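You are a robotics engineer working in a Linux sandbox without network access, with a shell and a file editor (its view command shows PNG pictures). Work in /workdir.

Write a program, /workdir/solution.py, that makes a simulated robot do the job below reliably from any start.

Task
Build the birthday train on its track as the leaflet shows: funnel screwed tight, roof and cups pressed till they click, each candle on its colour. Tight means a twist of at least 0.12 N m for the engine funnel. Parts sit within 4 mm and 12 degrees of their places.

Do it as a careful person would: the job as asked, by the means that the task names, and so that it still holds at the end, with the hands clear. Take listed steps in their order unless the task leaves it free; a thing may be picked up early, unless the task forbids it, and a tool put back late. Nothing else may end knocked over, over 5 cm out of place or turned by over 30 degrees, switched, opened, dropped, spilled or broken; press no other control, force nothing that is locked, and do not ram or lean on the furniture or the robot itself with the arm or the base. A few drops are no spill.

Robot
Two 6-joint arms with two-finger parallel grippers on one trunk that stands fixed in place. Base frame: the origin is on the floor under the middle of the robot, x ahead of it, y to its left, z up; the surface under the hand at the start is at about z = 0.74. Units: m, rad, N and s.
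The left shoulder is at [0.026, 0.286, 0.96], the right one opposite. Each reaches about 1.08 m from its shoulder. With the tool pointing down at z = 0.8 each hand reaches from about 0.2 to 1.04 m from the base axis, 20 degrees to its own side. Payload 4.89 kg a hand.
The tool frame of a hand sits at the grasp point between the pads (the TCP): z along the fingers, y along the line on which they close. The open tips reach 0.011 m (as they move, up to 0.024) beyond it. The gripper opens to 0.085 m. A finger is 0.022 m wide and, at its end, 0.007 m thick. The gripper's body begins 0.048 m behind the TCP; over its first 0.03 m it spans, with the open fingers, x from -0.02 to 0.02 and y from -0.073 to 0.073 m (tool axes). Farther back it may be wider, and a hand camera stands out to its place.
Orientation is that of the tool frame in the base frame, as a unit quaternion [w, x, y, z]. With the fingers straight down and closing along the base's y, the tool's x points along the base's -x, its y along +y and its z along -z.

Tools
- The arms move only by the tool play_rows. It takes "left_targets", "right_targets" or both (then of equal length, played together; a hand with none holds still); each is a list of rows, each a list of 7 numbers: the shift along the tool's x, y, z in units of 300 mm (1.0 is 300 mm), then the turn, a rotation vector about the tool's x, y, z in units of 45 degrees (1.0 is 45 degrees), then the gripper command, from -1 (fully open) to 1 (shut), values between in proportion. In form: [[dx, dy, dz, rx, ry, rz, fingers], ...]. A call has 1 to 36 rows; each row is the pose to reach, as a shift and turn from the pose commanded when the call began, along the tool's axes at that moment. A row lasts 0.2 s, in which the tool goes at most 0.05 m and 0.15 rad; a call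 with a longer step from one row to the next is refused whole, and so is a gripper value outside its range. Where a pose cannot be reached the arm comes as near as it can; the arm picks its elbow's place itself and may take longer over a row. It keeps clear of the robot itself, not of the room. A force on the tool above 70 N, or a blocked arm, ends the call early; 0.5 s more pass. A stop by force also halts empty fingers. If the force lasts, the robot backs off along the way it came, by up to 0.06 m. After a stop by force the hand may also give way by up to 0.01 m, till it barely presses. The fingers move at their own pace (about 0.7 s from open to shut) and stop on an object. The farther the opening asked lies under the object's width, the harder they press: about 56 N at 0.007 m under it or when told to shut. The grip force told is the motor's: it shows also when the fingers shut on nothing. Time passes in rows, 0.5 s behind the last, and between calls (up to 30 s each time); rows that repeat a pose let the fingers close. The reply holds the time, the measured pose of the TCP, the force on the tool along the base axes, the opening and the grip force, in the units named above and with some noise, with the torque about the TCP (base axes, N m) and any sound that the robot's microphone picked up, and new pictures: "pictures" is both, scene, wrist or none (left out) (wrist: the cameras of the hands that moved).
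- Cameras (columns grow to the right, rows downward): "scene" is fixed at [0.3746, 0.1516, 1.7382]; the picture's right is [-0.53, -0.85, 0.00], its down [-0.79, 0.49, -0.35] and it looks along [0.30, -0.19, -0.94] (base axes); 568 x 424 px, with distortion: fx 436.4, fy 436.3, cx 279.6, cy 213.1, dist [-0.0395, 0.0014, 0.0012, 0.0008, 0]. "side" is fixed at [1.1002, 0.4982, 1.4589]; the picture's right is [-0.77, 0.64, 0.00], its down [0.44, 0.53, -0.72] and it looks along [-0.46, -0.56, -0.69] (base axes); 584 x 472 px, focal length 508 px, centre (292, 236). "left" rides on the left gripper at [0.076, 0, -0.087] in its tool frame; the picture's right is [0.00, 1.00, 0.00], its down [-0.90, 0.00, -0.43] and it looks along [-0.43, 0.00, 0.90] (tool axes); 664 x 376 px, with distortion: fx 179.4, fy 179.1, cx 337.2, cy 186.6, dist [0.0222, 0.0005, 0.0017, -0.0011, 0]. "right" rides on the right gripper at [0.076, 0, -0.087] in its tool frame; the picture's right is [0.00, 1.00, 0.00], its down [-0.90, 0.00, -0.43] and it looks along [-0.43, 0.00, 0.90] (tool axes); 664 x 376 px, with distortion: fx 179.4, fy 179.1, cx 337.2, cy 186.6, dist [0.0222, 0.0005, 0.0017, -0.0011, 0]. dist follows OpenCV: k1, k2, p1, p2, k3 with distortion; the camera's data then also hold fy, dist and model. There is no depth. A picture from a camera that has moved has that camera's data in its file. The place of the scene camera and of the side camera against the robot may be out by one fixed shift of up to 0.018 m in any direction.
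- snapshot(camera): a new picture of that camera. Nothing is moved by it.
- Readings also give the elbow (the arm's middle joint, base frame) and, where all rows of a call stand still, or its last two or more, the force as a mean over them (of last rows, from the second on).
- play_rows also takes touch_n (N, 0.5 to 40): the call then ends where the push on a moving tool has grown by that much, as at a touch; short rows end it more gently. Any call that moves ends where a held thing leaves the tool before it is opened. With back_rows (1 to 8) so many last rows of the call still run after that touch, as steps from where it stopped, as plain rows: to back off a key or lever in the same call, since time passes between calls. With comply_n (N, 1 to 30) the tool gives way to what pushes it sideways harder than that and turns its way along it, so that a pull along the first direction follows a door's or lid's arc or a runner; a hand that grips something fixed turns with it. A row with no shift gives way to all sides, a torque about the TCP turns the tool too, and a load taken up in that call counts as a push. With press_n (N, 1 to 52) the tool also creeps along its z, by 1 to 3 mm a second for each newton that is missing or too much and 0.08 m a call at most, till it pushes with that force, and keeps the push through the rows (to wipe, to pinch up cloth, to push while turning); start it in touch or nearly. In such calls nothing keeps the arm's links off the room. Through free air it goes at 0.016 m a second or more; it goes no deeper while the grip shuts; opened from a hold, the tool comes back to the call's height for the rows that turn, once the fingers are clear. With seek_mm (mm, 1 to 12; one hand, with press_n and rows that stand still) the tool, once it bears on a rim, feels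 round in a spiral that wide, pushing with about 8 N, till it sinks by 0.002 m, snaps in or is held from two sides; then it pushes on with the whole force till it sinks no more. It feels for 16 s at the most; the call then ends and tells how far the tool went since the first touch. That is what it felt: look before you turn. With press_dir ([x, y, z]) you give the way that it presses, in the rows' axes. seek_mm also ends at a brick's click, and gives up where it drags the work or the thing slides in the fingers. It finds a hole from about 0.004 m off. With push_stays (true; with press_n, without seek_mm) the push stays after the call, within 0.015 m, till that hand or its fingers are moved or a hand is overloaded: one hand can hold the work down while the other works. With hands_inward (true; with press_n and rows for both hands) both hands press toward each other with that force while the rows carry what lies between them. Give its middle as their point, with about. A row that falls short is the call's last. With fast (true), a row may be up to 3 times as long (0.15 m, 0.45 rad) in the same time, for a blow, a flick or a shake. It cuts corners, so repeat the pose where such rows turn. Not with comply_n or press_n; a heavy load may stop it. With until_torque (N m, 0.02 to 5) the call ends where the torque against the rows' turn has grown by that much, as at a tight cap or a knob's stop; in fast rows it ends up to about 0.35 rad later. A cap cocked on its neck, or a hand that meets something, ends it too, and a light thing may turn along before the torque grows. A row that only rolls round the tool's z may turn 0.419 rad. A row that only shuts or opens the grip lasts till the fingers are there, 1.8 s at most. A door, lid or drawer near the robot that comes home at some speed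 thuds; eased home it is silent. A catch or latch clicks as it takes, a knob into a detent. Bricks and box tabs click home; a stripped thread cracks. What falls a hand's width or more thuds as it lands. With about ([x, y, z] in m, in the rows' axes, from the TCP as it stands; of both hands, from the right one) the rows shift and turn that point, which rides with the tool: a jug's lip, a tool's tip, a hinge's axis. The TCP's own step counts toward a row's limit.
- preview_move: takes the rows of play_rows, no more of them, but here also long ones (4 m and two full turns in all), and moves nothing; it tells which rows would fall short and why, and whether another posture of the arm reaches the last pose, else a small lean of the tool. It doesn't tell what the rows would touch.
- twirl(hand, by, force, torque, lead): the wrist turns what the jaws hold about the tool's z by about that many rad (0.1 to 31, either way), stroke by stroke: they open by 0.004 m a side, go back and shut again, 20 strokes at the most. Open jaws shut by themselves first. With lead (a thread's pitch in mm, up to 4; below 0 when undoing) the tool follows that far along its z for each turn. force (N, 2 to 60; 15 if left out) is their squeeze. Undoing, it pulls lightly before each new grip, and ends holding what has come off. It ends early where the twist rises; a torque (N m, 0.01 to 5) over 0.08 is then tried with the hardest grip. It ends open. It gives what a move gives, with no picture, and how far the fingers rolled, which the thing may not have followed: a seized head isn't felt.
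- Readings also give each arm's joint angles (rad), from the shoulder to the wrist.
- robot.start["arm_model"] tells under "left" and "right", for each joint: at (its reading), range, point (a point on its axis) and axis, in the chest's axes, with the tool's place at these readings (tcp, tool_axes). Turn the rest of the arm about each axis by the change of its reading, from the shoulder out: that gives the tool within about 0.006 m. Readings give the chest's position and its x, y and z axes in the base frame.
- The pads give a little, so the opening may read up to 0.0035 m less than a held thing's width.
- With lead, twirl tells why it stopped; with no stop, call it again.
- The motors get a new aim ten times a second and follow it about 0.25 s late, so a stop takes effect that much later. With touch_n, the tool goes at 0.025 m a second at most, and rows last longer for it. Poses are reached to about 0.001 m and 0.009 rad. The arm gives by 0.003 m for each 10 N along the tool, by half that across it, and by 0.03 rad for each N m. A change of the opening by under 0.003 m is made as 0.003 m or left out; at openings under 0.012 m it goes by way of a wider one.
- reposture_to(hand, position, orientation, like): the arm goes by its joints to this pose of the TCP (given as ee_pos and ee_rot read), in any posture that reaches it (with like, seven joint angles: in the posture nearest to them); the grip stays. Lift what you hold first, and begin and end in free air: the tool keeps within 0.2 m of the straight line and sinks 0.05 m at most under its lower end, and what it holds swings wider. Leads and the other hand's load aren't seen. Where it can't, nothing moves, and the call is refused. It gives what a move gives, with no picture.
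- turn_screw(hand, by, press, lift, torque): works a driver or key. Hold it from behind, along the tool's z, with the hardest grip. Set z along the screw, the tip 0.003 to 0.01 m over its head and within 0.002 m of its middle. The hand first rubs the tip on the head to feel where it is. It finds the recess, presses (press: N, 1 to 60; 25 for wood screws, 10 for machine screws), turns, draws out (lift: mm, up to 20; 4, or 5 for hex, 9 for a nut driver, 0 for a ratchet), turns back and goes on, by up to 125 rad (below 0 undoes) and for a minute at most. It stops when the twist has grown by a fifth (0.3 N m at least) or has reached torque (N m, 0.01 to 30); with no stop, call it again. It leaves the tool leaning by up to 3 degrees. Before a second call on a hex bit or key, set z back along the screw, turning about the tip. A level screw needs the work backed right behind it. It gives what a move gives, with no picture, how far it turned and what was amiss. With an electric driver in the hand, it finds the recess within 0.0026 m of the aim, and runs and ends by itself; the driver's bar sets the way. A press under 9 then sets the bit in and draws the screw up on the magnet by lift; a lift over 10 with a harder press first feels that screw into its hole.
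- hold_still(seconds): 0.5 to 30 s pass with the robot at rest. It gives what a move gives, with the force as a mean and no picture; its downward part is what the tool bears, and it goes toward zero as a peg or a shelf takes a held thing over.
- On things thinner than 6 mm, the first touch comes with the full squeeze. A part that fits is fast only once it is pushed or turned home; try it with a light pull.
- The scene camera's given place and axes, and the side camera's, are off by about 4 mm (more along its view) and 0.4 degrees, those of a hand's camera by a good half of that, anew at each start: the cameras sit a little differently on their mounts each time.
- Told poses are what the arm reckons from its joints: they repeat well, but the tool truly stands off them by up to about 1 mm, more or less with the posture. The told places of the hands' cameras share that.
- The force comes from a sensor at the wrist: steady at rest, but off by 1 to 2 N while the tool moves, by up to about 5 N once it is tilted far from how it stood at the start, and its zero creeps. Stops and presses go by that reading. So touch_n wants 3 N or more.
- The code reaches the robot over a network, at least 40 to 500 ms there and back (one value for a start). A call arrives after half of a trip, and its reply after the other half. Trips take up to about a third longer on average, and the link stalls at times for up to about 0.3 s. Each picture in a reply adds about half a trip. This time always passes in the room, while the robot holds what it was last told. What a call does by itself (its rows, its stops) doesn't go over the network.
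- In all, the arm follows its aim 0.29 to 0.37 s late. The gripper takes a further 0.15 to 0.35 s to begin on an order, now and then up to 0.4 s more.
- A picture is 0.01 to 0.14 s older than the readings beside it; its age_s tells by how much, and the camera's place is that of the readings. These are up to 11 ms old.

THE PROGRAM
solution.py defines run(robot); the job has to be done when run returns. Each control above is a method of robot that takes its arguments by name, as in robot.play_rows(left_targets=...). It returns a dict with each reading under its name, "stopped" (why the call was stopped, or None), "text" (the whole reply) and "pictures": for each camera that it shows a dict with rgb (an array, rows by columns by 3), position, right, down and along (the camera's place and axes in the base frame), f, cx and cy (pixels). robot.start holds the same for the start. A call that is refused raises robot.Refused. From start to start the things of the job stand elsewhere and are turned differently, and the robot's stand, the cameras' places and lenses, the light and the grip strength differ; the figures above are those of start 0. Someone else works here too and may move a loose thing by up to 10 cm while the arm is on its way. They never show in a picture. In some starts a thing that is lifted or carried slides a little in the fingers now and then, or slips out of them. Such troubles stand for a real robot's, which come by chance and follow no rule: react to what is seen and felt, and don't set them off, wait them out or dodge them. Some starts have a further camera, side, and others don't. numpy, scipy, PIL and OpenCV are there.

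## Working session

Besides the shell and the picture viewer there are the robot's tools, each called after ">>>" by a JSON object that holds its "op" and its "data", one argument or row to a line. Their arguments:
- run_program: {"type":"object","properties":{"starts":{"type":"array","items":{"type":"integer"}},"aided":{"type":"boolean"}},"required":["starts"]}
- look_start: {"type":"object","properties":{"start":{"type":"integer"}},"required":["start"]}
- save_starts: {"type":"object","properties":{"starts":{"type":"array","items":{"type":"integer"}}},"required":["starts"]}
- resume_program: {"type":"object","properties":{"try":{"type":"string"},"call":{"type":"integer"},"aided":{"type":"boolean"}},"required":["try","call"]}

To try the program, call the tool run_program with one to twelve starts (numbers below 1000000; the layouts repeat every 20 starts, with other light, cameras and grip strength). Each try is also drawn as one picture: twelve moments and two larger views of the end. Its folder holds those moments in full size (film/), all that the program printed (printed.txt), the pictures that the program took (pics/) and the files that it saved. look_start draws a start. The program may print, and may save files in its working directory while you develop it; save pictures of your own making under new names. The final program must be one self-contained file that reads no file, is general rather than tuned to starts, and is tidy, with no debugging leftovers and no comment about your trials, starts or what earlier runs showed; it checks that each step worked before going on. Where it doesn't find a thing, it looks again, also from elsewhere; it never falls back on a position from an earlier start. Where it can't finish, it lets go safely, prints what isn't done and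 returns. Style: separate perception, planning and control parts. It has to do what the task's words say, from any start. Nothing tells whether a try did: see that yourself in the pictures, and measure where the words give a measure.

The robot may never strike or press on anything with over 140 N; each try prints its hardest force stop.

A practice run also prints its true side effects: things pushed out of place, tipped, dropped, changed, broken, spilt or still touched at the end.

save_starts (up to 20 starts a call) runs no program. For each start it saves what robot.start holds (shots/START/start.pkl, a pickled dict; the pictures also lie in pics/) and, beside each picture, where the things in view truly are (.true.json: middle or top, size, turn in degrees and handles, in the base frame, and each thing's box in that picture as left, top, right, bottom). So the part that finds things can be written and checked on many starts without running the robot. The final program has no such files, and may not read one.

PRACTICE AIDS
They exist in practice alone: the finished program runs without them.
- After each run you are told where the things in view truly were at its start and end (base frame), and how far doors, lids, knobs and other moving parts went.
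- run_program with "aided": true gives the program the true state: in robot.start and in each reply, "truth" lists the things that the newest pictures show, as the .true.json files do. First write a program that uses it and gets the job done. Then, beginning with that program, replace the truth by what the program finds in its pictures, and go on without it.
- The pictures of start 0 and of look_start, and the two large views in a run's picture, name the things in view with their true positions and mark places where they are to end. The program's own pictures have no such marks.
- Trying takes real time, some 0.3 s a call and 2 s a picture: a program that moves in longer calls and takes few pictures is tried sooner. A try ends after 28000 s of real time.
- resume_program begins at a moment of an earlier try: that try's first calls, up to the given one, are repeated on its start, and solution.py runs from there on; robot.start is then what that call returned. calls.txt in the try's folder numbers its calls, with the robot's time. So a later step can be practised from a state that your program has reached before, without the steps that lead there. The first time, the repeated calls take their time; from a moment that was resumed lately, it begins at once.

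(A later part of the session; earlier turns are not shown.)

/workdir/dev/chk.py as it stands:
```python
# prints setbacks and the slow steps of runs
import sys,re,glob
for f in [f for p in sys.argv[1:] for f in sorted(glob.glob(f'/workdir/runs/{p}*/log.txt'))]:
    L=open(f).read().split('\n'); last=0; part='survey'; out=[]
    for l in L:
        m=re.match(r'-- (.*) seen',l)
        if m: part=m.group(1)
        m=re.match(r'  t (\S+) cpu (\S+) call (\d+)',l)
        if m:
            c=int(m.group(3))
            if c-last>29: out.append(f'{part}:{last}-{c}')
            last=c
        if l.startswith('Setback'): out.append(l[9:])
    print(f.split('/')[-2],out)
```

>>> {"op": "run_program", "data": {
  "starts": [68,69,70,71,72,73,74,75,76,77,78,79]
}}

```text
start 68: the program ran to its end; ended at 826 s after 329 calls; force stops 0; side effects: none; picture: runs/027_start68/film.png
truly, at the start (base frame, m): train track middle [0.846, 0.025, 0.759], turned -90.0 degrees; engine chassis middle [0.531, 0.19, 0.774], turned -6.0 degrees; engine boiler middle [0.777, 0.355, 0.758], turned -6.0 degrees; engine cab middle [0.913, 0.433, 0.76], turned 26.0 degrees; train wagon middle [0.727, -0.11, 0.754], turned -79.0 degrees; birthday candle middle [0.762, -0.259, 0.78], turned -91.0 degrees; train wagon middle [0.684, 0.196, 0.754], turned 76.0 degrees; birthday candle middle [0.678, -0.257, 0.78], turned -91.0 degrees; train wagon middle [0.703, 0.078, 0.754], turned 31.0 degrees; birthday candle middle [0.804, -0.259, 0.78], turned -91.0 degrees; train wagon middle [0.589, -0.121, 0.754], turned 10.0 degrees; birthday candle middle [0.72, -0.258, 0.78], turned -91.0 degrees; sun figure middle [0.954, 0.284, 0.791], turned -71.0 degrees; number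 figure middle [0.975, 0.222, 0.791], turned -71.0 degrees; engine funnel middle [0.552, 0.089, 0.754], turned 78.0 degrees; cab roof middle [0.729, 0.453, 0.747], turned 172.0 degrees
truly, at the end (base frame, m): train track middle [0.846, 0.025, 0.759], turned -90.0 degrees; engine chassis middle [0.829, 0.189, 0.785], turned -89.0 degrees; engine boiler middle [0.828, 0.208, 0.791], turned -89.0 degrees; engine cab middle [0.829, 0.157, 0.793], turned 1.0 degrees; train wagon middle [0.829, 0.087, 0.765], turned -90.0 degrees; birthday candle middle [0.828, 0.087, 0.807], turned 150.0 degrees; train wagon middle [0.829, 0.007, 0.765], turned -90.0 degrees; birthday candle middle [0.829, 0.007, 0.807], turned -76.0 degrees; train wagon middle [0.829, -0.074, 0.765], turned -90.0 degrees; birthday candle middle [0.829, -0.074, 0.807], turned -88.0 degrees; train wagon middle [0.831, -0.155, 0.765], turned -89.0 degrees; birthday candle middle [0.831, -0.155, 0.807], turned -73.0 degrees; sun figure middle [0.884, 0.139, 0.797], turned -90.0 degrees; number figure middle [0.885, -0.047, 0.797], turned -89.0 degrees; engine funnel middle [0.829, 0.211, 0.817], turned 77.0 degrees; cab roof middle [0.829, 0.157, 0.821], turned -179.0 degrees
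Done: the train is built

start 69: the program ran to its end; ended at 872 s after 340 calls; force stops 0; side effects: none; picture: runs/027_start69/film.png
truly, at the start (base frame, m): train track middle [0.796, -0.083, 0.759], turned -90.0 degrees; engine chassis middle [0.632, 0.118, 0.774], turned 3.0 degrees; engine boiler middle [0.717, 0.303, 0.758], turned -26.0 degrees; engine cab middle [0.904, 0.276, 0.76], turned 75.0 degrees; train wagon middle [0.47, -0.16, 0.754], turned -138.0 degrees; birthday candle middle [0.791, -0.414, 0.78], turned -87.0 degrees; train wagon middle [0.614, 0.0, 0.754], turned 124.0 degrees; birthday candle middle [0.707, -0.418, 0.78], turned -87.0 degrees; train wagon middle [0.603, -0.317, 0.754], turned 178.0 degrees; birthday candle middle [0.833, -0.412, 0.78], turned -87.0 degrees; train wagon middle [0.491, -0.038, 0.754], turned 102.0 degrees; birthday candle middle [0.749, -0.416, 0.78], turned -87.0 degrees; sun figure middle [0.82, 0.326, 0.791], turned -74.0 degrees; number figure middle [0.838, 0.263, 0.791], turned -74.0 degrees; engine funnel middle [0.542, 0.22, 0.754], turned -121.0 degrees; cab roof middle [0.722, 0.23, 0.747], turned -66.0 degrees
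truly, at the end (base frame, m): train track middle [0.796, -0.083, 0.759], turned -90.0 degrees; engine chassis middle [0.78, 0.08, 0.785], turned -90.0 degrees; engine boiler middle [0.78, 0.099, 0.791], turned -90.0 degrees; engine cab middle [0.781, 0.048, 0.793], turned 90.0 degrees; train wagon middle [0.78, -0.022, 0.765], turned -90.0 degrees; birthday candle middle [0.78, -0.022, 0.807], turned -60.0 degrees; train wagon middle [0.78, -0.103, 0.765], turned -90.0 degrees; birthday candle middle [0.78, -0.103, 0.807], turned -61.0 degrees; train wagon middle [0.78, -0.182, 0.765], turned -90.0 degrees; birthday candle middle [0.779, -0.183, 0.807], turned -74.0 degrees; train wagon middle [0.78, -0.262, 0.765], turned -90.0 degrees; birthday candle middle [0.78, -0.262, 0.807], turned -70.0 degrees; sun figure middle [0.835, 0.03, 0.797], turned -90.0 degrees; number figure middle [0.835, -0.155, 0.797], turned -90.0 degrees; engine funnel middle [0.78, 0.102, 0.817], turned -135.0 degrees; cab roof middle [0.78, 0.048, 0.821], turned -91.0 degrees
Setback: the chassis slipped out of the fingers
Done: the train is built

start 70: the program ran to its end; ended at 1125 s after 398 calls; force stops 0; side effects: none; picture: runs/027_start70/film.png
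truly, at the start (base frame, m): train track middle [0.746, 0.017, 0.759], turned -90.0 degrees; engine chassis middle [0.623, 0.122, 0.774], turned -94.0 degrees; engine boiler middle [0.773, 0.32, 0.758], turned 52.0 degrees; engine cab middle [0.759, 0.427, 0.76], turned -11.0 degrees; train wagon middle [0.497, -0.333, 0.754], turned 34.0 degrees; birthday candle middle [0.684, -0.314, 0.78], turned -101.0 degrees; train wagon middle [0.445, 0.134, 0.754], turned -91.0 degrees; birthday candle middle [0.602, -0.299, 0.78], turned -101.0 degrees; train wagon middle [0.587, -0.038, 0.754], turned -55.0 degrees; birthday candle middle [0.726, -0.322, 0.78], turned -101.0 degrees; train wagon middle [0.439, 0.019, 0.754], turned -75.0 degrees; birthday candle middle [0.643, -0.306, 0.78], turned -101.0 degrees; sun figure middle [0.909, 0.366, 0.791], turned -119.0 degrees; number figure middle [0.878, 0.309, 0.791], turned -119.0 degrees; engine funnel middle [0.52, 0.411, 0.754], turned -121.0 degrees; cab roof middle [0.504, 0.276, 0.747], turned -32.0 degrees
truly, at the end (base frame, m): train track middle [0.746, 0.017, 0.759], turned -90.0 degrees; engine chassis middle [0.731, 0.181, 0.785], turned -89.0 degrees; engine boiler middle [0.731, 0.199, 0.791], turned -89.0 degrees; engine cab middle [0.731, 0.148, 0.793], turned 1.0 degrees; train wagon middle [0.731, 0.078, 0.765], turned -90.0 degrees; birthday candle middle [0.731, 0.078, 0.807], turned -75.0 degrees; train wagon middle [0.73, -0.003, 0.765], turned -89.0 degrees; birthday candle middle [0.73, -0.003, 0.807], turned -74.0 degrees; train wagon middle [0.73, -0.082, 0.765], turned -90.0 degrees; birthday candle middle [0.729, -0.082, 0.807], turned -90.0 degrees; train wagon middle [0.73, -0.161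, 0.765], turned -90.0 degrees; birthday candle middle [0.73, -0.161, 0.807], turned -90.0 degrees; sun figure middle [0.909, 0.366, 0.791], turned -119.0 degrees; number figure middle [0.821, 0.115, 0.756], turned -3.0 degrees; engine funnel middle [0.73, 0.202, 0.817], turned -156.0 degrees; cab roof middle [0.731, 0.148, 0.821], turned 1.0 degrees
Setback: the boiler slipped out of the fingers
Setback: the number slipped out of the fingers
Setback: no grasp brings the number to its place
Setback: no grasp brings the number to its place
Setback: no grasp brings the number to its place
Setback: no grasp brings the number to its place
Setback: no grasp brings the number to its place
Setback: no grasp brings the number to its place
Setback: no grasp brings the number to its place
Giving up: too many setbacks
Not done: number, sun

start 71: the program ran to its end; ended at 813 s after 325 calls; force stops 0; side effects: none; picture: runs/027_start71/film.png
truly, at the start (base frame, m): train track middle [0.846, -0.033, 0.759], turned -90.0 degrees; engine chassis middle [0.717, 0.087, 0.774], turned 117.0 degrees; engine boiler middle [0.962, 0.452, 0.758], turned -108.0 degrees; engine cab middle [0.605, 0.201, 0.76], turned -96.0 degrees; train wagon middle [0.71, -0.345, 0.754], turned 97.0 degrees; birthday candle middle [0.892, -0.406, 0.78], turned -88.0 degrees; train wagon middle [0.569, 0.093, 0.754], turned 132.0 degrees; birthday candle middle [0.808, -0.408, 0.78], turned -88.0 degrees; train wagon middle [0.579, -0.017, 0.754], turned -164.0 degrees; birthday candle middle [0.934, -0.404, 0.78], turned -88.0 degrees; train wagon middle [0.582, -0.174, 0.754], turned 76.0 degrees; birthday candle middle [0.85, -0.407, 0.78], turned -88.0 degrees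; sun figure middle [0.875, 0.329, 0.791], turned -90.0 degrees; number figure middle [0.875, 0.264, 0.791], turned -90.0 degrees; engine funnel middle [0.66, 0.3, 0.754], turned 34.0 degrees; cab roof middle [0.708, 0.23, 0.747], turned 122.0 degrees
truly, at the end (base frame, m): train track middle [0.846, -0.033, 0.759], turned -90.0 degrees; engine chassis middle [0.831, 0.13, 0.785], turned -90.0 degrees; engine boiler middle [0.831, 0.148, 0.791], turned -90.0 degrees; engine cab middle [0.831, 0.097, 0.793], turned -90.0 degrees; train wagon middle [0.83, 0.028, 0.765], turned -90.0 degrees; birthday candle middle [0.83, 0.028, 0.807], turned -60.0 degrees; train wagon middle [0.83, -0.053, 0.765], turned -90.0 degrees; birthday candle middle [0.83, -0.053, 0.807], turned -60.0 degrees; train wagon middle [0.83, -0.134, 0.765], turned -89.0 degrees; birthday candle middle [0.83, -0.134, 0.807], turned -59.0 degrees; train wagon middle [0.83, -0.213, 0.765], turned -90.0 degrees; birthday candle middle [0.83, -0.214, 0.807], turned -74.0 degrees; sun figure middle [0.885, 0.08, 0.797], turned 90.0 degrees; number figure middle [0.885, -0.105, 0.797], turned -90.0 degrees; engine funnel middle [0.831, 0.151, 0.817], turned 9.0 degrees; cab roof middle [0.831, 0.097, 0.821], turned 90.0 degrees
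Done: the train is built

start 72: the program ran to its end; ended at 949 s after 340 calls; force stops 0; side effects: none; picture: runs/027_start72/film.png
truly, at the start (base frame, m): train track middle [0.796, -0.133, 0.759], turned -90.0 degrees; engine chassis middle [0.615, 0.003, 0.774], turned -86.0 degrees; engine boiler middle [0.639, 0.169, 0.758], turned -65.0 degrees; engine cab middle [0.936, 0.183, 0.76], turned -162.0 degrees; train wagon middle [0.671, -0.151, 0.754], turned -87.0 degrees; birthday candle middle [0.822, -0.483, 0.78], turned -116.0 degrees; train wagon middle [0.512, -0.102, 0.754], turned 156.0 degrees; birthday candle middle [0.746, -0.446, 0.78], turned -116.0 degrees; train wagon middle [0.42, -0.338, 0.754], turned 136.0 degrees; birthday candle middle [0.86, -0.501, 0.78], turned -116.0 degrees; train wagon middle [0.431, 0.112, 0.754], turned -59.0 degrees; birthday candle middle [0.784, -0.465, 0.78], turned -116.0 degrees; sun figure middle [0.763, 0.26, 0.791], turned -128.0 degrees; number figure middle [0.723, 0.209, 0.791], turned -128.0 degrees; engine funnel middle [0.545, 0.061, 0.754], turned 8.0 degrees; cab roof middle [0.561, 0.232, 0.747], turned -143.0 degrees
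truly, at the end (base frame, m): train track middle [0.796, -0.133, 0.759], turned -90.0 degrees; engine chassis middle [0.779, 0.03, 0.785], turned -89.0 degrees; engine boiler middle [0.779, 0.049, 0.791], turned -88.0 degrees; engine cab middle [0.78, -0.002, 0.793], turned -179.0 degrees; train wagon middle [0.78, -0.073, 0.765], turned -91.0 degrees; birthday candle middle [0.78, -0.074, 0.807], turned -90.0 degrees; train wagon middle [0.779, -0.152, 0.765], turned -90.0 degrees; birthday candle middle [0.779, -0.152, 0.807], turned -91.0 degrees; train wagon middle [0.779, -0.233, 0.765], turned -90.0 degrees; birthday candle middle [0.779, -0.233, 0.807], turned -106.0 degrees; train wagon middle [0.78, -0.314, 0.765], turned -89.0 degrees; birthday candle middle [0.779, -0.314, 0.807], turned -98.0 degrees; sun figure middle [0.835, -0.019, 0.797], turned 90.0 degrees; number figure middle [0.836, -0.204, 0.797], turned -90.0 degrees; engine funnel middle [0.779, 0.052, 0.817], turned 10.0 degrees; cab roof middle [0.78, -0.002, 0.821], turned -179.0 degrees
Setback: the boiler slipped out of the fingers
Done: the train is built

start 73: the program ran to its end; ended at 901 s after 372 calls; force stops 0; side effects: none; picture: runs/027_start73/film.png
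truly, at the start (base frame, m): train track middle [0.749, -0.01, 0.759], turned -89.0 degrees; engine chassis middle [0.425, 0.289, 0.774], turned 89.0 degrees; engine boiler middle [0.668, 0.376, 0.758], turned 28.0 degrees; engine cab middle [0.677, 0.306, 0.76], turned 71.0 degrees; train wagon middle [0.48, -0.188, 0.754], turned -89.0 degrees; birthday candle middle [0.743, -0.326, 0.78], turned -92.0 degrees; train wagon middle [0.545, 0.025, 0.754], turned -10.0 degrees; birthday candle middle [0.659, -0.323, 0.78], turned -92.0 degrees; train wagon middle [0.621, -0.171, 0.754], turned -126.0 degrees; birthday candle middle [0.785, -0.328, 0.78], turned -92.0 degrees; train wagon middle [0.552, 0.254, 0.754], turned -29.0 degrees; birthday candle middle [0.701, -0.325, 0.78], turned -92.0 degrees; sun figure middle [0.755, 0.403, 0.791], turned -72.0 degrees; number figure middle [0.775, 0.341, 0.791], turned -72.0 degrees; engine funnel middle [0.636, 0.233, 0.754], turned -179.0 degrees; cab roof middle [0.58, 0.423, 0.747], turned -160.0 degrees
truly, at the end (base frame, m): train track middle [0.75, -0.01, 0.759], turned -89.0 degrees; engine chassis middle [0.732, 0.153, 0.785], turned -89.0 degrees; engine boiler middle [0.731, 0.172, 0.791], turned -88.0 degrees; engine cab middle [0.733, 0.121, 0.793], turned 91.0 degrees; train wagon middle [0.733, 0.05, 0.765], turned -89.0 degrees; birthday candle middle [0.733, 0.05, 0.807], turned -53.0 degrees; train wagon middle [0.734, -0.031, 0.765], turned -89.0 degrees; birthday candle middle [0.734, -0.031, 0.807], turned -79.0 degrees; train wagon middle [0.734, -0.11, 0.765], turned -89.0 degrees; birthday candle middle [0.735, -0.11, 0.807], turned -74.0 degrees; train wagon middle [0.735, -0.19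, 0.765], turned -89.0 degrees; birthday candle middle [0.735, -0.19, 0.807], turned -75.0 degrees; sun figure middle [0.788, 0.104, 0.797], turned -89.0 degrees; number figure middle [0.789, -0.081, 0.797], turned -90.0 degrees; engine funnel middle [0.731, 0.175, 0.817], turned 165.0 degrees; cab roof middle [0.733, 0.121, 0.821], turned 0.0 degrees
Setback: the roof slipped out of the fingers
Done: the train is built

start 74: the program ran to its end; ended at 1052 s after 411 calls; force stops 0; side effects: none; picture: runs/027_start74/film.png
truly, at the start (base frame, m): train track middle [0.89, -0.157, 0.759], turned -91.0 degrees; engine chassis middle [0.792, 0.357, 0.774], turned -130.0 degrees; engine boiler middle [0.564, 0.182, 0.758], turned -106.0 degrees; engine cab middle [0.648, 0.194, 0.76], turned 109.0 degrees; train wagon middle [1.082, -0.405, 0.754], turned 21.0 degrees; birthday candle middle [0.811, -0.446, 0.78], turned -91.0 degrees; train wagon middle [0.584, -0.08, 0.754], turned -4.0 degrees; birthday candle middle [0.727, -0.445, 0.78], turned -91.0 degrees; train wagon middle [0.676, -0.273, 0.754], turned -84.0 degrees; birthday candle middle [0.853, -0.446, 0.78], turned -91.0 degrees; train wagon middle [0.721, -0.019, 0.754], turned 10.0 degrees; birthday candle middle [0.769, -0.445, 0.78], turned -91.0 degrees; sun figure middle [0.909, 0.211, 0.791], turned -77.0 degrees; number figure middle [0.924, 0.147, 0.791], turned -77.0 degrees; engine funnel middle [0.772, 0.171, 0.754], turned 47.0 degrees; cab roof middle [0.897, 0.305, 0.747], turned -97.0 degrees
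truly, at the end (base frame, m): train track middle [0.89, -0.157, 0.759], turned -91.0 degrees; engine chassis middle [0.876, 0.006, 0.785], turned -91.0 degrees; engine boiler middle [0.876, 0.025, 0.791], turned -91.0 degrees; engine cab middle [0.875, -0.026, 0.793], turned 178.0 degrees; train wagon middle [0.875, -0.096, 0.765], turned -90.0 degrees; birthday candle middle [0.875, -0.096, 0.807], turned -63.0 degrees; train wagon middle [0.873, -0.176, 0.765], turned -91.0 degrees; birthday candle middle [0.873, -0.176, 0.807], turned -63.0 degrees; train wagon middle [0.872, -0.256, 0.765], turned -91.0 degrees; birthday candle middle [0.871, -0.256, 0.807], turned -85.0 degrees; train wagon middle [0.871, -0.336, 0.765], turned -90.0 degrees; birthday candle middle [0.871, -0.336, 0.807], turned -75.0 degrees; sun figure middle [0.93, -0.045, 0.797], turned -91.0 degrees; number figure middle [0.928, -0.23, 0.797], turned -91.0 degrees; engine funnel middle [0.876, 0.028, 0.817], turned 34.0 degrees; cab roof middle [0.875, -0.026, 0.821], turned 0.0 degrees
Setback: the chassis slipped out of the fingers
Setback: the pink wagon slipped out of the fingers
Setback: the pink wagon slipped out of the fingers
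Done: the train is built

start 75: the program ran to its end; ended at 900 s after 332 calls; force stops 0; side effects: none; picture: runs/027_start75/film.png
truly, at the start (base frame, m): train track middle [0.746, -0.133, 0.759], turned -90.0 degrees; engine chassis middle [0.572, 0.32, 0.774], turned 131.0 degrees; engine boiler middle [0.5, 0.081, 0.758], turned 165.0 degrees; engine cab middle [0.541, -0.001, 0.76], turned 114.0 degrees; train wagon middle [0.48, -0.211, 0.754], turned 122.0 degrees; birthday candle middle [0.692, -0.437, 0.78], turned -70.0 degrees; train wagon middle [0.627, 0.161, 0.754], turned 91.0 degrees; birthday candle middle [0.614, -0.466, 0.78], turned -70.0 degrees; train wagon middle [0.594, -0.314, 0.754], turned 102.0 degrees; birthday candle middle [0.732, -0.423, 0.78], turned -70.0 degrees; train wagon middle [0.636, -0.113, 0.754], turned 74.0 degrees; birthday candle middle [0.653, -0.452, 0.78], turned -70.0 degrees; sun figure middle [0.726, 0.25, 0.791], turned -105.0 degrees; number figure middle [0.709, 0.187, 0.791], turned -105.0 degrees; engine funnel middle [0.541, 0.179, 0.754], turned 35.0 degrees; cab roof middle [0.475, -0.08, 0.747], turned -55.0 degrees
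truly, at the end (base frame, m): train track middle [0.746, -0.133, 0.759], turned -90.0 degrees; engine chassis middle [0.73, 0.031, 0.785], turned -90.0 degrees; engine boiler middle [0.73, 0.051, 0.791], turned -89.0 degrees; engine cab middle [0.731, -0.001, 0.793], turned 90.0 degrees; train wagon middle [0.731, -0.072, 0.765], turned -90.0 degrees; birthday candle middle [0.731, -0.072, 0.807], turned -42.0 degrees; train wagon middle [0.73, -0.152, 0.765], turned -91.0 degrees; birthday candle middle [0.73, -0.152, 0.807], turned -28.0 degrees; train wagon middle [0.729, -0.233, 0.765], turned -90.0 degrees; birthday candle middle [0.729, -0.233, 0.807], turned -61.0 degrees; train wagon middle [0.73, -0.313, 0.765], turned -89.0 degrees; birthday candle middle [0.731, -0.313, 0.807], turned -49.0 degrees; sun figure middle [0.785, -0.02, 0.797], turned 90.0 degrees; number figure middle [0.785, -0.204, 0.797], turned -90.0 degrees; engine funnel middle [0.73, 0.053, 0.817], turned 20.0 degrees; cab roof middle [0.731, -0.001, 0.821], turned -90.0 degrees
Done: the train is built

start 76: the program ran to its end; ended at 873 s after 332 calls; force stops 0; side effects: none; picture: runs/027_start76/film.png
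truly, at the start (base frame, m): train track middle [0.763, -0.055, 0.759], turned -91.0 degrees; engine chassis middle [0.642, 0.19, 0.774], turned -83.0 degrees; engine boiler middle [0.594, 0.357, 0.758], turned 174.0 degrees; engine cab middle [0.703, 0.337, 0.76], turned 152.0 degrees; train wagon middle [0.65, -0.053, 0.754], turned -105.0 degrees; birthday candle middle [0.819, -0.376, 0.78], turned -83.0 degrees; train wagon middle [0.51, -0.135, 0.754], turned -66.0 degrees; birthday candle middle [0.736, -0.386, 0.78], turned -83.0 degrees; train wagon middle [0.779, -0.51, 0.754], turned 6.0 degrees; birthday candle middle [0.861, -0.372, 0.78], turned -83.0 degrees; train wagon middle [0.419, 0.11, 0.754], turned -148.0 degrees; birthday candle middle [0.777, -0.381, 0.78], turned -83.0 degrees; sun figure middle [0.886, 0.313, 0.791], turned -126.0 degrees; number figure middle [0.848, 0.261, 0.791], turned -126.0 degrees; engine funnel middle [0.724, 0.274, 0.754], turned -25.0 degrees; cab roof middle [0.476, 0.238, 0.747], turned 93.0 degrees
truly, at the end (base frame, m): train track middle [0.763, -0.055, 0.759], turned -91.0 degrees; engine chassis middle [0.751, 0.108, 0.785], turned -91.0 degrees; engine boiler middle [0.752, 0.128, 0.791], turned -91.0 degrees; train wagon middle [0.749, 0.006, 0.765], turned -91.0 degrees; birthday candle middle [0.748, 0.007, 0.807], turned -64.0 degrees; train wagon middle [0.746, -0.074, 0.765], turned -91.0 degrees; birthday candle middle [0.745, -0.074, 0.807], turned -58.0 degrees; train wagon middle [0.744, -0.154, 0.765], turned -90.0 degrees; birthday candle middle [0.744, -0.155, 0.807], turned -60.0 degrees; train wagon middle [0.743, -0.235, 0.765], turned -91.0 degrees; birthday candle middle [0.743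, -0.235, 0.807], turned -76.0 degrees; sun figure middle [0.805, 0.057, 0.797], turned 89.0 degrees; number figure middle [0.801, -0.128, 0.797], turned -91.0 degrees; engine funnel middle [0.752, 0.13, 0.817], turned -57.0 degrees; cab roof middle [0.751, 0.076, 0.821], turned 90.0 degrees; candle cup middle [0.746, -0.074, 0.778], turned 52.0 degrees
Done: the train is built

start 77: the program ran to its end; ended at 1026 s after 392 calls; force stops 0; side effects: none; picture: runs/027_start77/film.png
truly, at the start (base frame, m): train track middle [0.787, -0.032, 0.759], turned -92.0 degrees; engine chassis middle [0.414, 0.062, 0.774], turned 143.0 degrees; engine boiler middle [0.992, 0.305, 0.758], turned 46.0 degrees; engine cab middle [0.592, 0.35, 0.76], turned -141.0 degrees; train wagon middle [0.669, -0.074, 0.754], turned -85.0 degrees; birthday candle middle [0.744, -0.363, 0.78], turned -87.0 degrees; train wagon middle [0.623, 0.059, 0.754], turned 28.0 degrees; birthday candle middle [0.661, -0.367, 0.78], turned -87.0 degrees; train wagon middle [0.631, -0.456, 0.754], turned 18.0 degrees; birthday candle middle [0.786, -0.362, 0.78], turned -87.0 degrees; train wagon middle [0.682, 0.285, 0.754], turned -135.0 degrees; birthday candle middle [0.703, -0.365, 0.78], turned -87.0 degrees; sun figure middle [0.835, 0.371, 0.791], turned -91.0 degrees; number figure middle [0.834, 0.306, 0.791], turned -91.0 degrees; engine funnel middle [0.547, 0.154, 0.754], turned -79.0 degrees; cab roof middle [0.666, 0.191, 0.747], turned 18.0 degrees
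truly, at the end (base frame, m): train track middle [0.787, -0.032, 0.759], turned -92.0 degrees; engine chassis middle [0.777, 0.133, 0.785], turned -92.0 degrees; engine boiler middle [0.779, 0.152, 0.791], turned -91.0 degrees; engine cab middle [0.776, 0.101, 0.793], turned 179.0 degrees; train wagon middle [0.773, 0.031, 0.765], turned -93.0 degrees; birthday candle middle [0.772, 0.032, 0.807], turned -55.0 degrees; train wagon middle [0.769, -0.049, 0.765], turned -92.0 degrees; birthday candle middle [0.769, -0.05, 0.807], turned -74.0 degrees; train wagon middle [0.767, -0.13, 0.765], turned -91.0 degrees; birthday candle middle [0.767, -0.13, 0.807], turned -75.0 degrees; train wagon middle [0.765, -0.21, 0.765], turned -92.0 degrees; birthday candle middle [0.766, -0.21, 0.807], turned -92.0 degrees; sun figure middle [0.83, 0.08, 0.797], turned 88.0 degrees; number figure middle [0.823, -0.106, 0.797], turned -93.0 degrees; engine funnel middle [0.778, 0.154, 0.817], turned -76.0 degrees; cab roof middle [0.776, 0.1, 0.821], turned -2.0 degrees
Setback: the boiler slipped out of the fingers
Done: the train is built

start 78: the program ran to its end; ended at 904 s after 362 calls; force stops 0; side effects: none; picture: runs/027_start78/film.png
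truly, at the start (base frame, m): train track middle [0.789, -0.133, 0.759], turned -89.0 degrees; engine chassis middle [0.632, 0.223, 0.774], turned 153.0 degrees; engine boiler middle [0.487, 0.282, 0.758], turned 69.0 degrees; engine cab middle [0.982, 0.192, 0.76], turned 161.0 degrees; train wagon middle [0.496, 0.095, 0.754], turned -60.0 degrees; birthday candle middle [0.798, -0.424, 0.78], turned -88.0 degrees; train wagon middle [0.498, -0.13, 0.754], turned 66.0 degrees; birthday candle middle [0.714, -0.426, 0.78], turned -88.0 degrees; train wagon middle [0.465, -0.016, 0.754], turned 162.0 degrees; birthday candle middle [0.84, -0.423, 0.78], turned -88.0 degrees; train wagon middle [0.666, -0.12, 0.754], turned 64.0 degrees; birthday candle middle [0.756, -0.425, 0.78], turned -88.0 degrees; sun figure middle [0.775, 0.23, 0.791], turned -92.0 degrees; number figure middle [0.773, 0.166, 0.791], turned -92.0 degrees; engine funnel middle [0.978, 0.306, 0.754], turned 59.0 degrees; cab roof middle [0.862, 0.25, 0.747], turned -86.0 degrees
truly, at the end (base frame, m): train track middle [0.789, -0.133, 0.759], turned -89.0 degrees; engine chassis middle [0.77, 0.031, 0.785], turned -89.0 degrees; engine boiler middle [0.769, 0.05, 0.791], turned -88.0 degrees; engine cab middle [0.77, -0.001, 0.793], turned -89.0 degrees; train wagon middle [0.771, -0.072, 0.765], turned -89.0 degrees; birthday candle middle [0.771, -0.072, 0.807], turned -59.0 degrees; train wagon middle [0.774, -0.152, 0.765], turned -88.0 degrees; birthday candle middle [0.773, -0.153, 0.807], turned -79.0 degrees; train wagon middle [0.776, -0.232, 0.765], turned -89.0 degrees; birthday candle middle [0.776, -0.232, 0.807], turned -88.0 degrees; train wagon middle [0.777, -0.311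, 0.765], turned -89.0 degrees; birthday candle middle [0.777, -0.311, 0.807], turned -80.0 degrees; sun figure middle [0.826, -0.019, 0.797], turned -89.0 degrees; number figure middle [0.83, -0.204, 0.797], turned -89.0 degrees; engine funnel middle [0.77, 0.052, 0.817], turned -114.0 degrees; cab roof middle [0.771, -0.002, 0.821], turned -89.0 degrees
Done: the train is built

start 79: the program ran to its end; ended at 784 s after 324 calls; force stops 0; side effects: none; picture: runs/027_start79/film.png
truly, at the start (base frame, m): train track middle [0.796, -0.033, 0.759], turned -90.0 degrees; engine chassis middle [0.416, 0.25, 0.774], turned -2.0 degrees; engine boiler middle [0.723, 0.337, 0.758], turned -152.0 degrees; engine cab middle [0.831, 0.436, 0.76], turned 59.0 degrees; train wagon middle [0.61, -0.068, 0.754], turned -66.0 degrees; birthday candle middle [0.828, -0.374, 0.78], turned -96.0 degrees; train wagon middle [0.527, -0.06, 0.754], turned -87.0 degrees; birthday candle middle [0.744, -0.365, 0.78], turned -96.0 degrees; train wagon middle [0.429, -0.117, 0.754], turned 42.0 degrees; birthday candle middle [0.87, -0.378, 0.78], turned -96.0 degrees; train wagon middle [0.482, 0.104, 0.754], turned 165.0 degrees; birthday candle middle [0.786, -0.369, 0.78], turned -96.0 degrees; sun figure middle [0.822, 0.323, 0.791], turned -96.0 degrees; number figure middle [0.815, 0.258, 0.791], turned -96.0 degrees; engine funnel middle [0.558, 0.372, 0.754], turned 81.0 degrees; cab roof middle [0.965, 0.362, 0.747], turned -72.0 degrees
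truly, at the end (base frame, m): train track middle [0.796, -0.033, 0.759], turned -90.0 degrees; engine chassis middle [0.78, 0.129, 0.785], turned -90.0 degrees; engine boiler middle [0.779, 0.148, 0.791], turned -90.0 degrees; engine cab middle [0.78, 0.097, 0.793], turned 0.0 degrees; train wagon middle [0.779, 0.027, 0.765], turned -90.0 degrees; birthday candle middle [0.779, 0.027, 0.807], turned -74.0 degrees; train wagon middle [0.779, -0.053, 0.765], turned -90.0 degrees; birthday candle middle [0.779, -0.053, 0.807], turned -74.0 degrees; train wagon middle [0.779, -0.134, 0.765], turned -89.0 degrees; birthday candle middle [0.779, -0.134, 0.807], turned -74.0 degrees; train wagon middle [0.78, -0.213, 0.765], turned -90.0 degrees; birthday candle middle [0.779, -0.213, 0.807], turned -89.0 degrees; sun figure middle [0.835, 0.08, 0.797], turned 90.0 degrees; number figure middle [0.835, -0.106, 0.797], turned -90.0 degrees; engine funnel middle [0.78, 0.151, 0.817], turned 40.0 degrees; cab roof middle [0.78, 0.097, 0.821], turned -89.0 degrees
Done: the train is built
```

```bash
cd /workdir && python dev/chk.py 027; awk '/-- number/{p=1} p' runs/027_start70/log.txt | cut -c1-220 | head -24; ls runs/027_start70 | grep -i -E 'numb|state3'; grep -h -B2 -A1 'slipped' runs/02[1267]*/log.txt | grep SETBACK | cut -c1-200
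```

```text
027_start68 []
027_start69 ['the chassis slipped out of the fingers']
027_start70 ['the boiler slipped out of the fingers', 'boiler:49-112', 'the number slipped out of the fingers', 'no grasp brings the number to its place', 'no grasp brings the number to its place', 'no grasp brings the number to its place', 'no grasp brings the number to its place', 'no grasp brings the number to its place', 'no grasp brings the number to its place', 'no grasp brings the number to its place']
027_start71 []
027_start72 ['the boiler slipped out of the fingers']
027_start73 ['the roof slipped out of the fingers', 'roof:77-133']
027_start74 ['the chassis slipped out of the fingers', 'chassis:22-55', 'the pink wagon slipped out of the fingers', 'the pink wagon slipped out of the fingers', 'pink wagon:123-182', 'number:360-390']
027_start75 []
027_start76 []
027_start77 ['the boiler slipped out of the fingers', 'boiler:49-129']
027_start78 []
027_start79 []
-- number seen True m0.82 *m0.84(-0.22 -0.24 0.20)(0.07 0.09 -1.25) m0.56 (0.875 0.305 0.746)
  grip left y tilt 0 gap 8.2 F (-0.9 0.3 -0.1) N 49.1 
Setback: the number slipped out of the fingers
  SETBACK call 356 t 916.1 [('left', 'number', '(0.843 0.077 0.883)', 0.0, 0), ('right', None, '(0.420 -0.521 1.070)', 0.0204, 0.02)] stopped in row 6 (left hand): the held thing left the tool; the commanded pose is now 
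    spot (0.823 0.112 0.757) 0.535
    spot (0.823 0.112 0.758) 0.532
  anyhow number 5 1.67/0.83 up0.03 1.66/0.83 up0.03 1.05/0.45 up-0.02 0.93/0.36 up-0.03 0.79/0.24 up0.17 (0.821 0.115 0.756) cpu 143
Setback: no grasp brings the number to its place
  SETBACK call 361 t 929.0 [('left', None, '(0.806 0.094 0.891)', 0.0853, 0.085), ('right', None, '(0.420 -0.521 1.070)', 0.0204, 0.02)] 
    spot (0.823 0.113 0.757) 0.559
    spot (0.822 0.113 0.757) 0.537
  anyhow number 5 1.68/0.85 up0.03 1.68/0.85 up0.03 1.07/0.47 up-0.02 0.82/0.37 up0.03 0.47/0.26 up0.03 (0.821 0.115 0.756) cpu 156
Setback: no grasp brings the number to its place
  SETBACK call 366 t 956.4 [('left', None, '(0.819 0.118 0.874)', 0.0853, 0.085), ('right', None, '(0.420 -0.521 1.070)', 0.0204, 0.02)] 
    spot (0.823 0.114 0.757) 0.561
    spot (0.822 0.113 0.757) 0.543
  anyhow number 5 1.66/0.83 up0.02 1.66/0.83 up0.02 1.06/0.46 up-0.02 0.80/0.37 up-0.02 0.80/0.32 up0.05 (0.821 0.115 0.756) cpu 171
Setback: no grasp brings the number to its place
  SETBACK call 372 t 984.4 [('left', None, '(0.819 0.118 0.875)', 0.0853, 0.085), ('right', None, '(0.420 -0.521 1.070)', 0.0204, 0.02)] 
    spot (0.823 0.113 0.757) 0.548
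    spot (0.822 0.113 0.757) 0.529
  anyhow number 5 1.68/0.84 up0.03 1.13/0.42 up-0.02 1.06/0.46 up-0.02 0.84/0.28 up0.11 0.51/0.34 up-0.03 (0.821 0.115 0.756) cpu 186
Setback: no grasp brings the number to its place
  SETBACK call 378 t 1013.5 [('left', None, '(0.818 0.118 0.875)', 0.0853, 0.085), ('right', None, '(0.420 -0.521 1.070)', 0.0204, 0.02)] 
ov079_pick_number.jpg
ov080_anyhow_number.jpg
ov081_anyhow_number.jpg
ov082_anyhow_number.jpg
ov083_anyhow_number.jpg
ov084_anyhow_number.jpg
ov085_anyhow_number.jpg
ov086_anyhow_number.jpg
state309.pkl
state322.pkl
state335.pkl
state348.pkl
state36.pkl
  SETBACK call 152 t 431.1 [('left', None, '(0.421 0.520 1.071)', 0.0509, 0.05), ('right', 'yellow wagon', '(0.874 -0.259 0.821)', 0.0381, 0.038)] stopped in row 7 (right hand): the held thing left th
  SETBACK call 30 t 95.2 [('left', 'chassis', '(0.679 0.203 0.828)', 0.0377, 0.038), ('right', None, '(0.421 -0.521 1.070)', 0.0853, 0.085)] stopped in row 20 (left hand): the held thing left the tool
  SETBACK call 55 t 172.3 [('left', 'boiler', '(0.635 -0.073 0.789)', 0.0235, 0.024), ('right', None, '(0.421 -0.521 1.071)', 0.0852, 0.085)] stopped in row 2 (left hand): the held thing left the tool
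  SETBACK call 154 t 499.9 [('left', None, '(0.421 0.518 1.072)', 0.0, 0), ('right', 'purple wagon', '(0.677 -0.110 0.806)', 0.0381, 0.038)] stopped in row 5 (right hand): the held thing left the tool
  SETBACK call 30 t 98.6 [('left', 'chassis', '(0.740 0.069 0.817)', 0.0378, 0.038), ('right', None, '(0.419 -0.519 1.069)', 0.0851, 0.085)] stopped in row 10 (left hand): the held thing left the tool
  SETBACK call 56 t 149.4 [('left', 'boiler', '(0.773 0.293 0.818)', 0.0235, 0.024), ('right', None, '(0.418 -0.518 1.069)', 0.0853, 0.085)] stopped in row 7 (left hand): the held thing left the tool;
  SETBACK call 356 t 916.1 [('left', 'number', '(0.843 0.077 0.883)', 0.0, 0), ('right', None, '(0.420 -0.521 1.070)', 0.0204, 0.02)] stopped in row 6 (left hand): the held thing left the tool; the co
  SETBACK call 55 t 166.0 [('left', 'boiler', '(0.662 0.147 0.850)', 0.0241, 0.024), ('right', None, '(0.420 -0.520 1.069)', 0.0851, 0.085)] stopped in row 4 (left hand): the held thing left the tool;
  SETBACK call 84 t 287.5 [('left', 'roof', '(0.722 0.243 0.873)', 0.0327, 0.033), ('right', None, '(0.421 -0.520 1.071)', 0.0852, 0.085)] heard: thud | stopped in row 10 (left hand): the held thing l
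  SETBACK call 30 t 95.2 [('left', 'chassis', '(0.814 0.301 0.849)', 0.0, 0.001199999999999998), ('right', None, '(0.420 -0.520 1.069)', 0.0851, 0.085)] stopped in row 4 (left hand): the held thing le
  SETBACK call 143 t 453.3 [('left', None, '(0.420 0.519 1.071)', 0.0503, 0.05), ('right', 'pink wagon', '(0.540 -0.201 0.788)', 0.038, 0.038)] stopped in row 2 (right hand): the held thing left the t
  SETBACK call 157 t 502.5 [('left', None, '(0.420 0.519 1.071)', 0.0503, 0.05), ('right', 'pink wagon', '(0.608 -0.178 0.796)', 0.038, 0.038)] stopped in row 5 (right hand): the held thing left the t
  SETBACK call 68 t 183.9 [('left', 'boiler', '(0.555 0.215 0.836)', 0.0236, 0.024), ('right', None, '(0.418 -0.519 1.068)', 0.0853, 0.085)] stopped in row 5 (left hand): the held thing left the tool;
```

View /workdir/runs/027_start70/film.png

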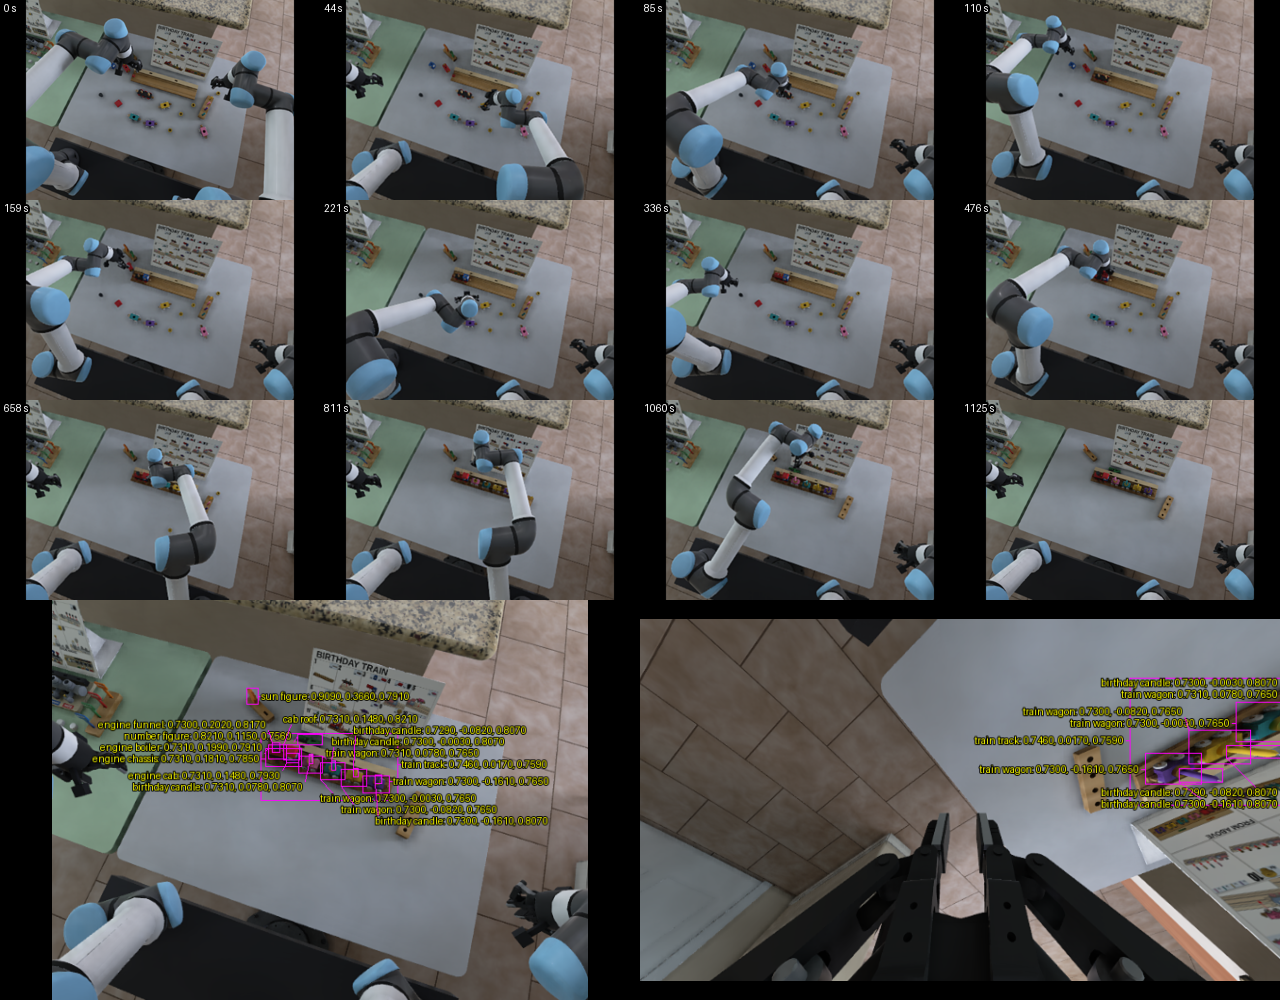

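View /workdir/runs/027_start70/ov080_anyhow_number.jpg

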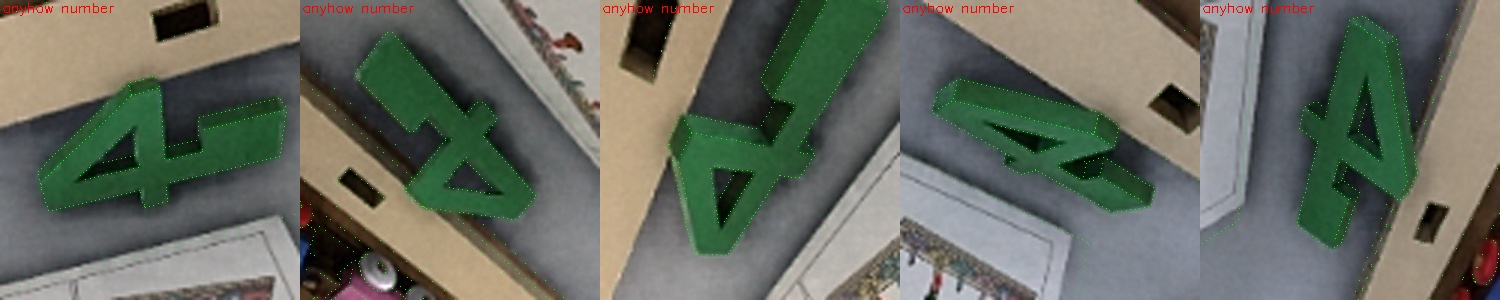

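```bash
cd /workdir && cat dev/dumps.py; grep -h 'slipped' runs/0*/log.txt | sort | uniq -c | sort -rn; ls runs/027_start70/d*anyhow* | head -2; sed -n '350,358p' runs/027_start70/calls.txt | cut -c1-200
```

```text
exec(open('/workdir/dev/lib2.py').read())
def log(*a): pass
class FakeHand:
    known=True; base=None; firm=False
    def __init__(s,T): s.pose=T
def load_dump(f):
    d=pickle.load(open(f,'rb')); w=World(); N={t.name:t for t in w.things}
    held=None; views=[]
    for n,(base,local,P,firm,built) in d['world'].items():
        t=N[n]; t.base,t.local,t.firm=N.get(base),local,firm
        if base in('left','right'): t.base=FakeHand(P@inverse(local)); held=t
    for v in d['views']:
        p=dict(v['pic']); p['rgb']=cv2.imdecode(p['png'],1)
        V=View(p,v['camera'],[(finger_shapes(round(v['gap']/MM)),v['tool'])]); V.tool=v['tool']; V.gap=v['gap']
        if held: V.blockers.append((held.solid,v['tool']@held.local))
        views.append(V)
    return w,N,views,held
def fv(v,k=1000,d=2): return '('+' '.join(f'{x*k:.{d}f}' for x in v)+')'
def dd(A,B): return fv(A[:3,3]-B[:3,3])+fv(rotvec_of(A[:3,:3]@B[:3,:3].T),57.3)
def diag(view,bodies,others,s=2,name='',half=None):
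    """green: inlier, yellow: found off, red: not found"""
    im=cv2.resize(np.clip(view.rgb[...,::-1]*150,0,255).astype(np.uint8),None,fx=s,fy=s,interpolation=cv2.INTER_CUBIC); allp=[]
    for b,v,T,e in body_edges([view],bodies,others):
        P=bodies[b].pose@T; found,w=find_edges(view,e,P,2.5); px=view.project(apply(P,e.points)); miss=np.linalg.norm(found-px,axis=1); allp.append(px)
        for p,m,ww,sd in zip(px,miss,w,e.sides):
            u=((p+.5)*s-.5).round().astype(int)
            c=(0,0,255) if ww<.04 else (0,255,0) if m<.9 else (0,255,255)
            if sd[0]==sd[1]: c=(255,100,0) if c!=(0,255,0) else (255,255,0)
            im[u[1]:u[1]+2,u[0]:u[0]+2]=c
    if allp:
        a=np.vstack(allp); lo=np.maximum((a.min(0)-12)*s,0).astype(int); hi=((a.max(0)+12)*s).astype(int); im=im[lo[1]:hi[1],lo[0]:hi[0]].copy()
    cv2.putText(im,name,(2,12),0,0.45,(0,0,255),1)
    return im
def sheet(ims,W=1700,out='/workdir/view/a.png'):
    rows=[[]]
    for im in ims:
        if sum(i.shape[1]+4 for i in rows[-1])+im.shape[1]>W and rows[-1]: rows.append([])
        rows[-1].append(im)
    R=[np.hstack([np.pad(i,((0,4+max(j.shape[0] for j in r)-i.shape[0]),(0,4),(0,0))) for i in r]) for r in rows]
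    w=max(r.shape[1] for r in R); cv2.imwrite(out,np.vstack([np.pad(r,((0,0),(0,w-r.shape[1]),(0,0))) for r in R]))
def group_body(w,t,unc=None,focus=None):
    g=w.firm_group(t); return Body([(x.solid,inverse(g[0].pose)@x.pose) for x in g],g[0].pose,ON_TABLE if unc is None else unc,focus=focus),g
class FH:
    load=None
    def __init__(s,side,arm): s.side=side; s.arm=Arm.__new__(Arm); s.arm.__dict__.update(arm)
    def is_above(s,T): return False
def load_state(f):
    st=pickle.load(open(f,'rb')); w=World(); N={t.name:t for t in w.things}
    for n,(base,local,P,firm,built) in st['world'].items():
        t=N[n]; t.base,t.local,t.firm=N.get(base),local,firm
    H=[FH(s,h[0]) for s,h in zip(('left','right'),st['hands'])]
    return w,N,H,steps_of(w,*st['orders'])
tl=lambda T:round(np.degrees(np.arccos(np.clip(-T[2,2],-1,1))))
def pic_view(run,n,side,statefile,gap=.085):
    import json
    st=pickle.load(open(statefile,'rb')); _,mount,told,_,_=st['hands'][side=='right']
    p=json.load(open(f'{run}/pics/{n:03d}_{side}.json')); p['rgb']=cv2.imread(f'{run}/pics/{n:03d}_{side}.png')[...,::-1].copy()
    C=camera_of(p); R=C[:3,:3]@told.T; tool=pose(C[:3,3]-R@np.array([.076,0,-.087]),R)
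    return View(p,tool@mount,[(finger_shapes(round(gap/MM)),tool)])
      5 Setback: the boiler slipped out of the fingers
      4 Setback: the chassis slipped out of the fingers
      3 Setback: the pink wagon slipped out of the fingers
      2 Setback: the yellow wagon slipped out of the fingers
      2 Setback: the teal wagon slipped out of the fingers
      2 Setback: the sun slipped out of the fingers
      2 Setback: the roof slipped out of the fingers
      1 Setback: the teal candle slipped out of the fingers
      1 Setback: the purple wagon slipped out of the fingers
      1 Setback: the number slipped out of the fingers
runs/027_start70/d010_anyhow_63.pkl
runs/027_start70/d014_anyhow_81.pkl
350 905.6 s play_rows
351 907.2 s play_rows
352 908.9 s play_rows
353 911.1 s play_rows
354 912.8 s play_rows
355 914.1 s play_rows
356 916.1 s play_rows
357 918.7 s play_rows
358 921.6 s play_rows
```

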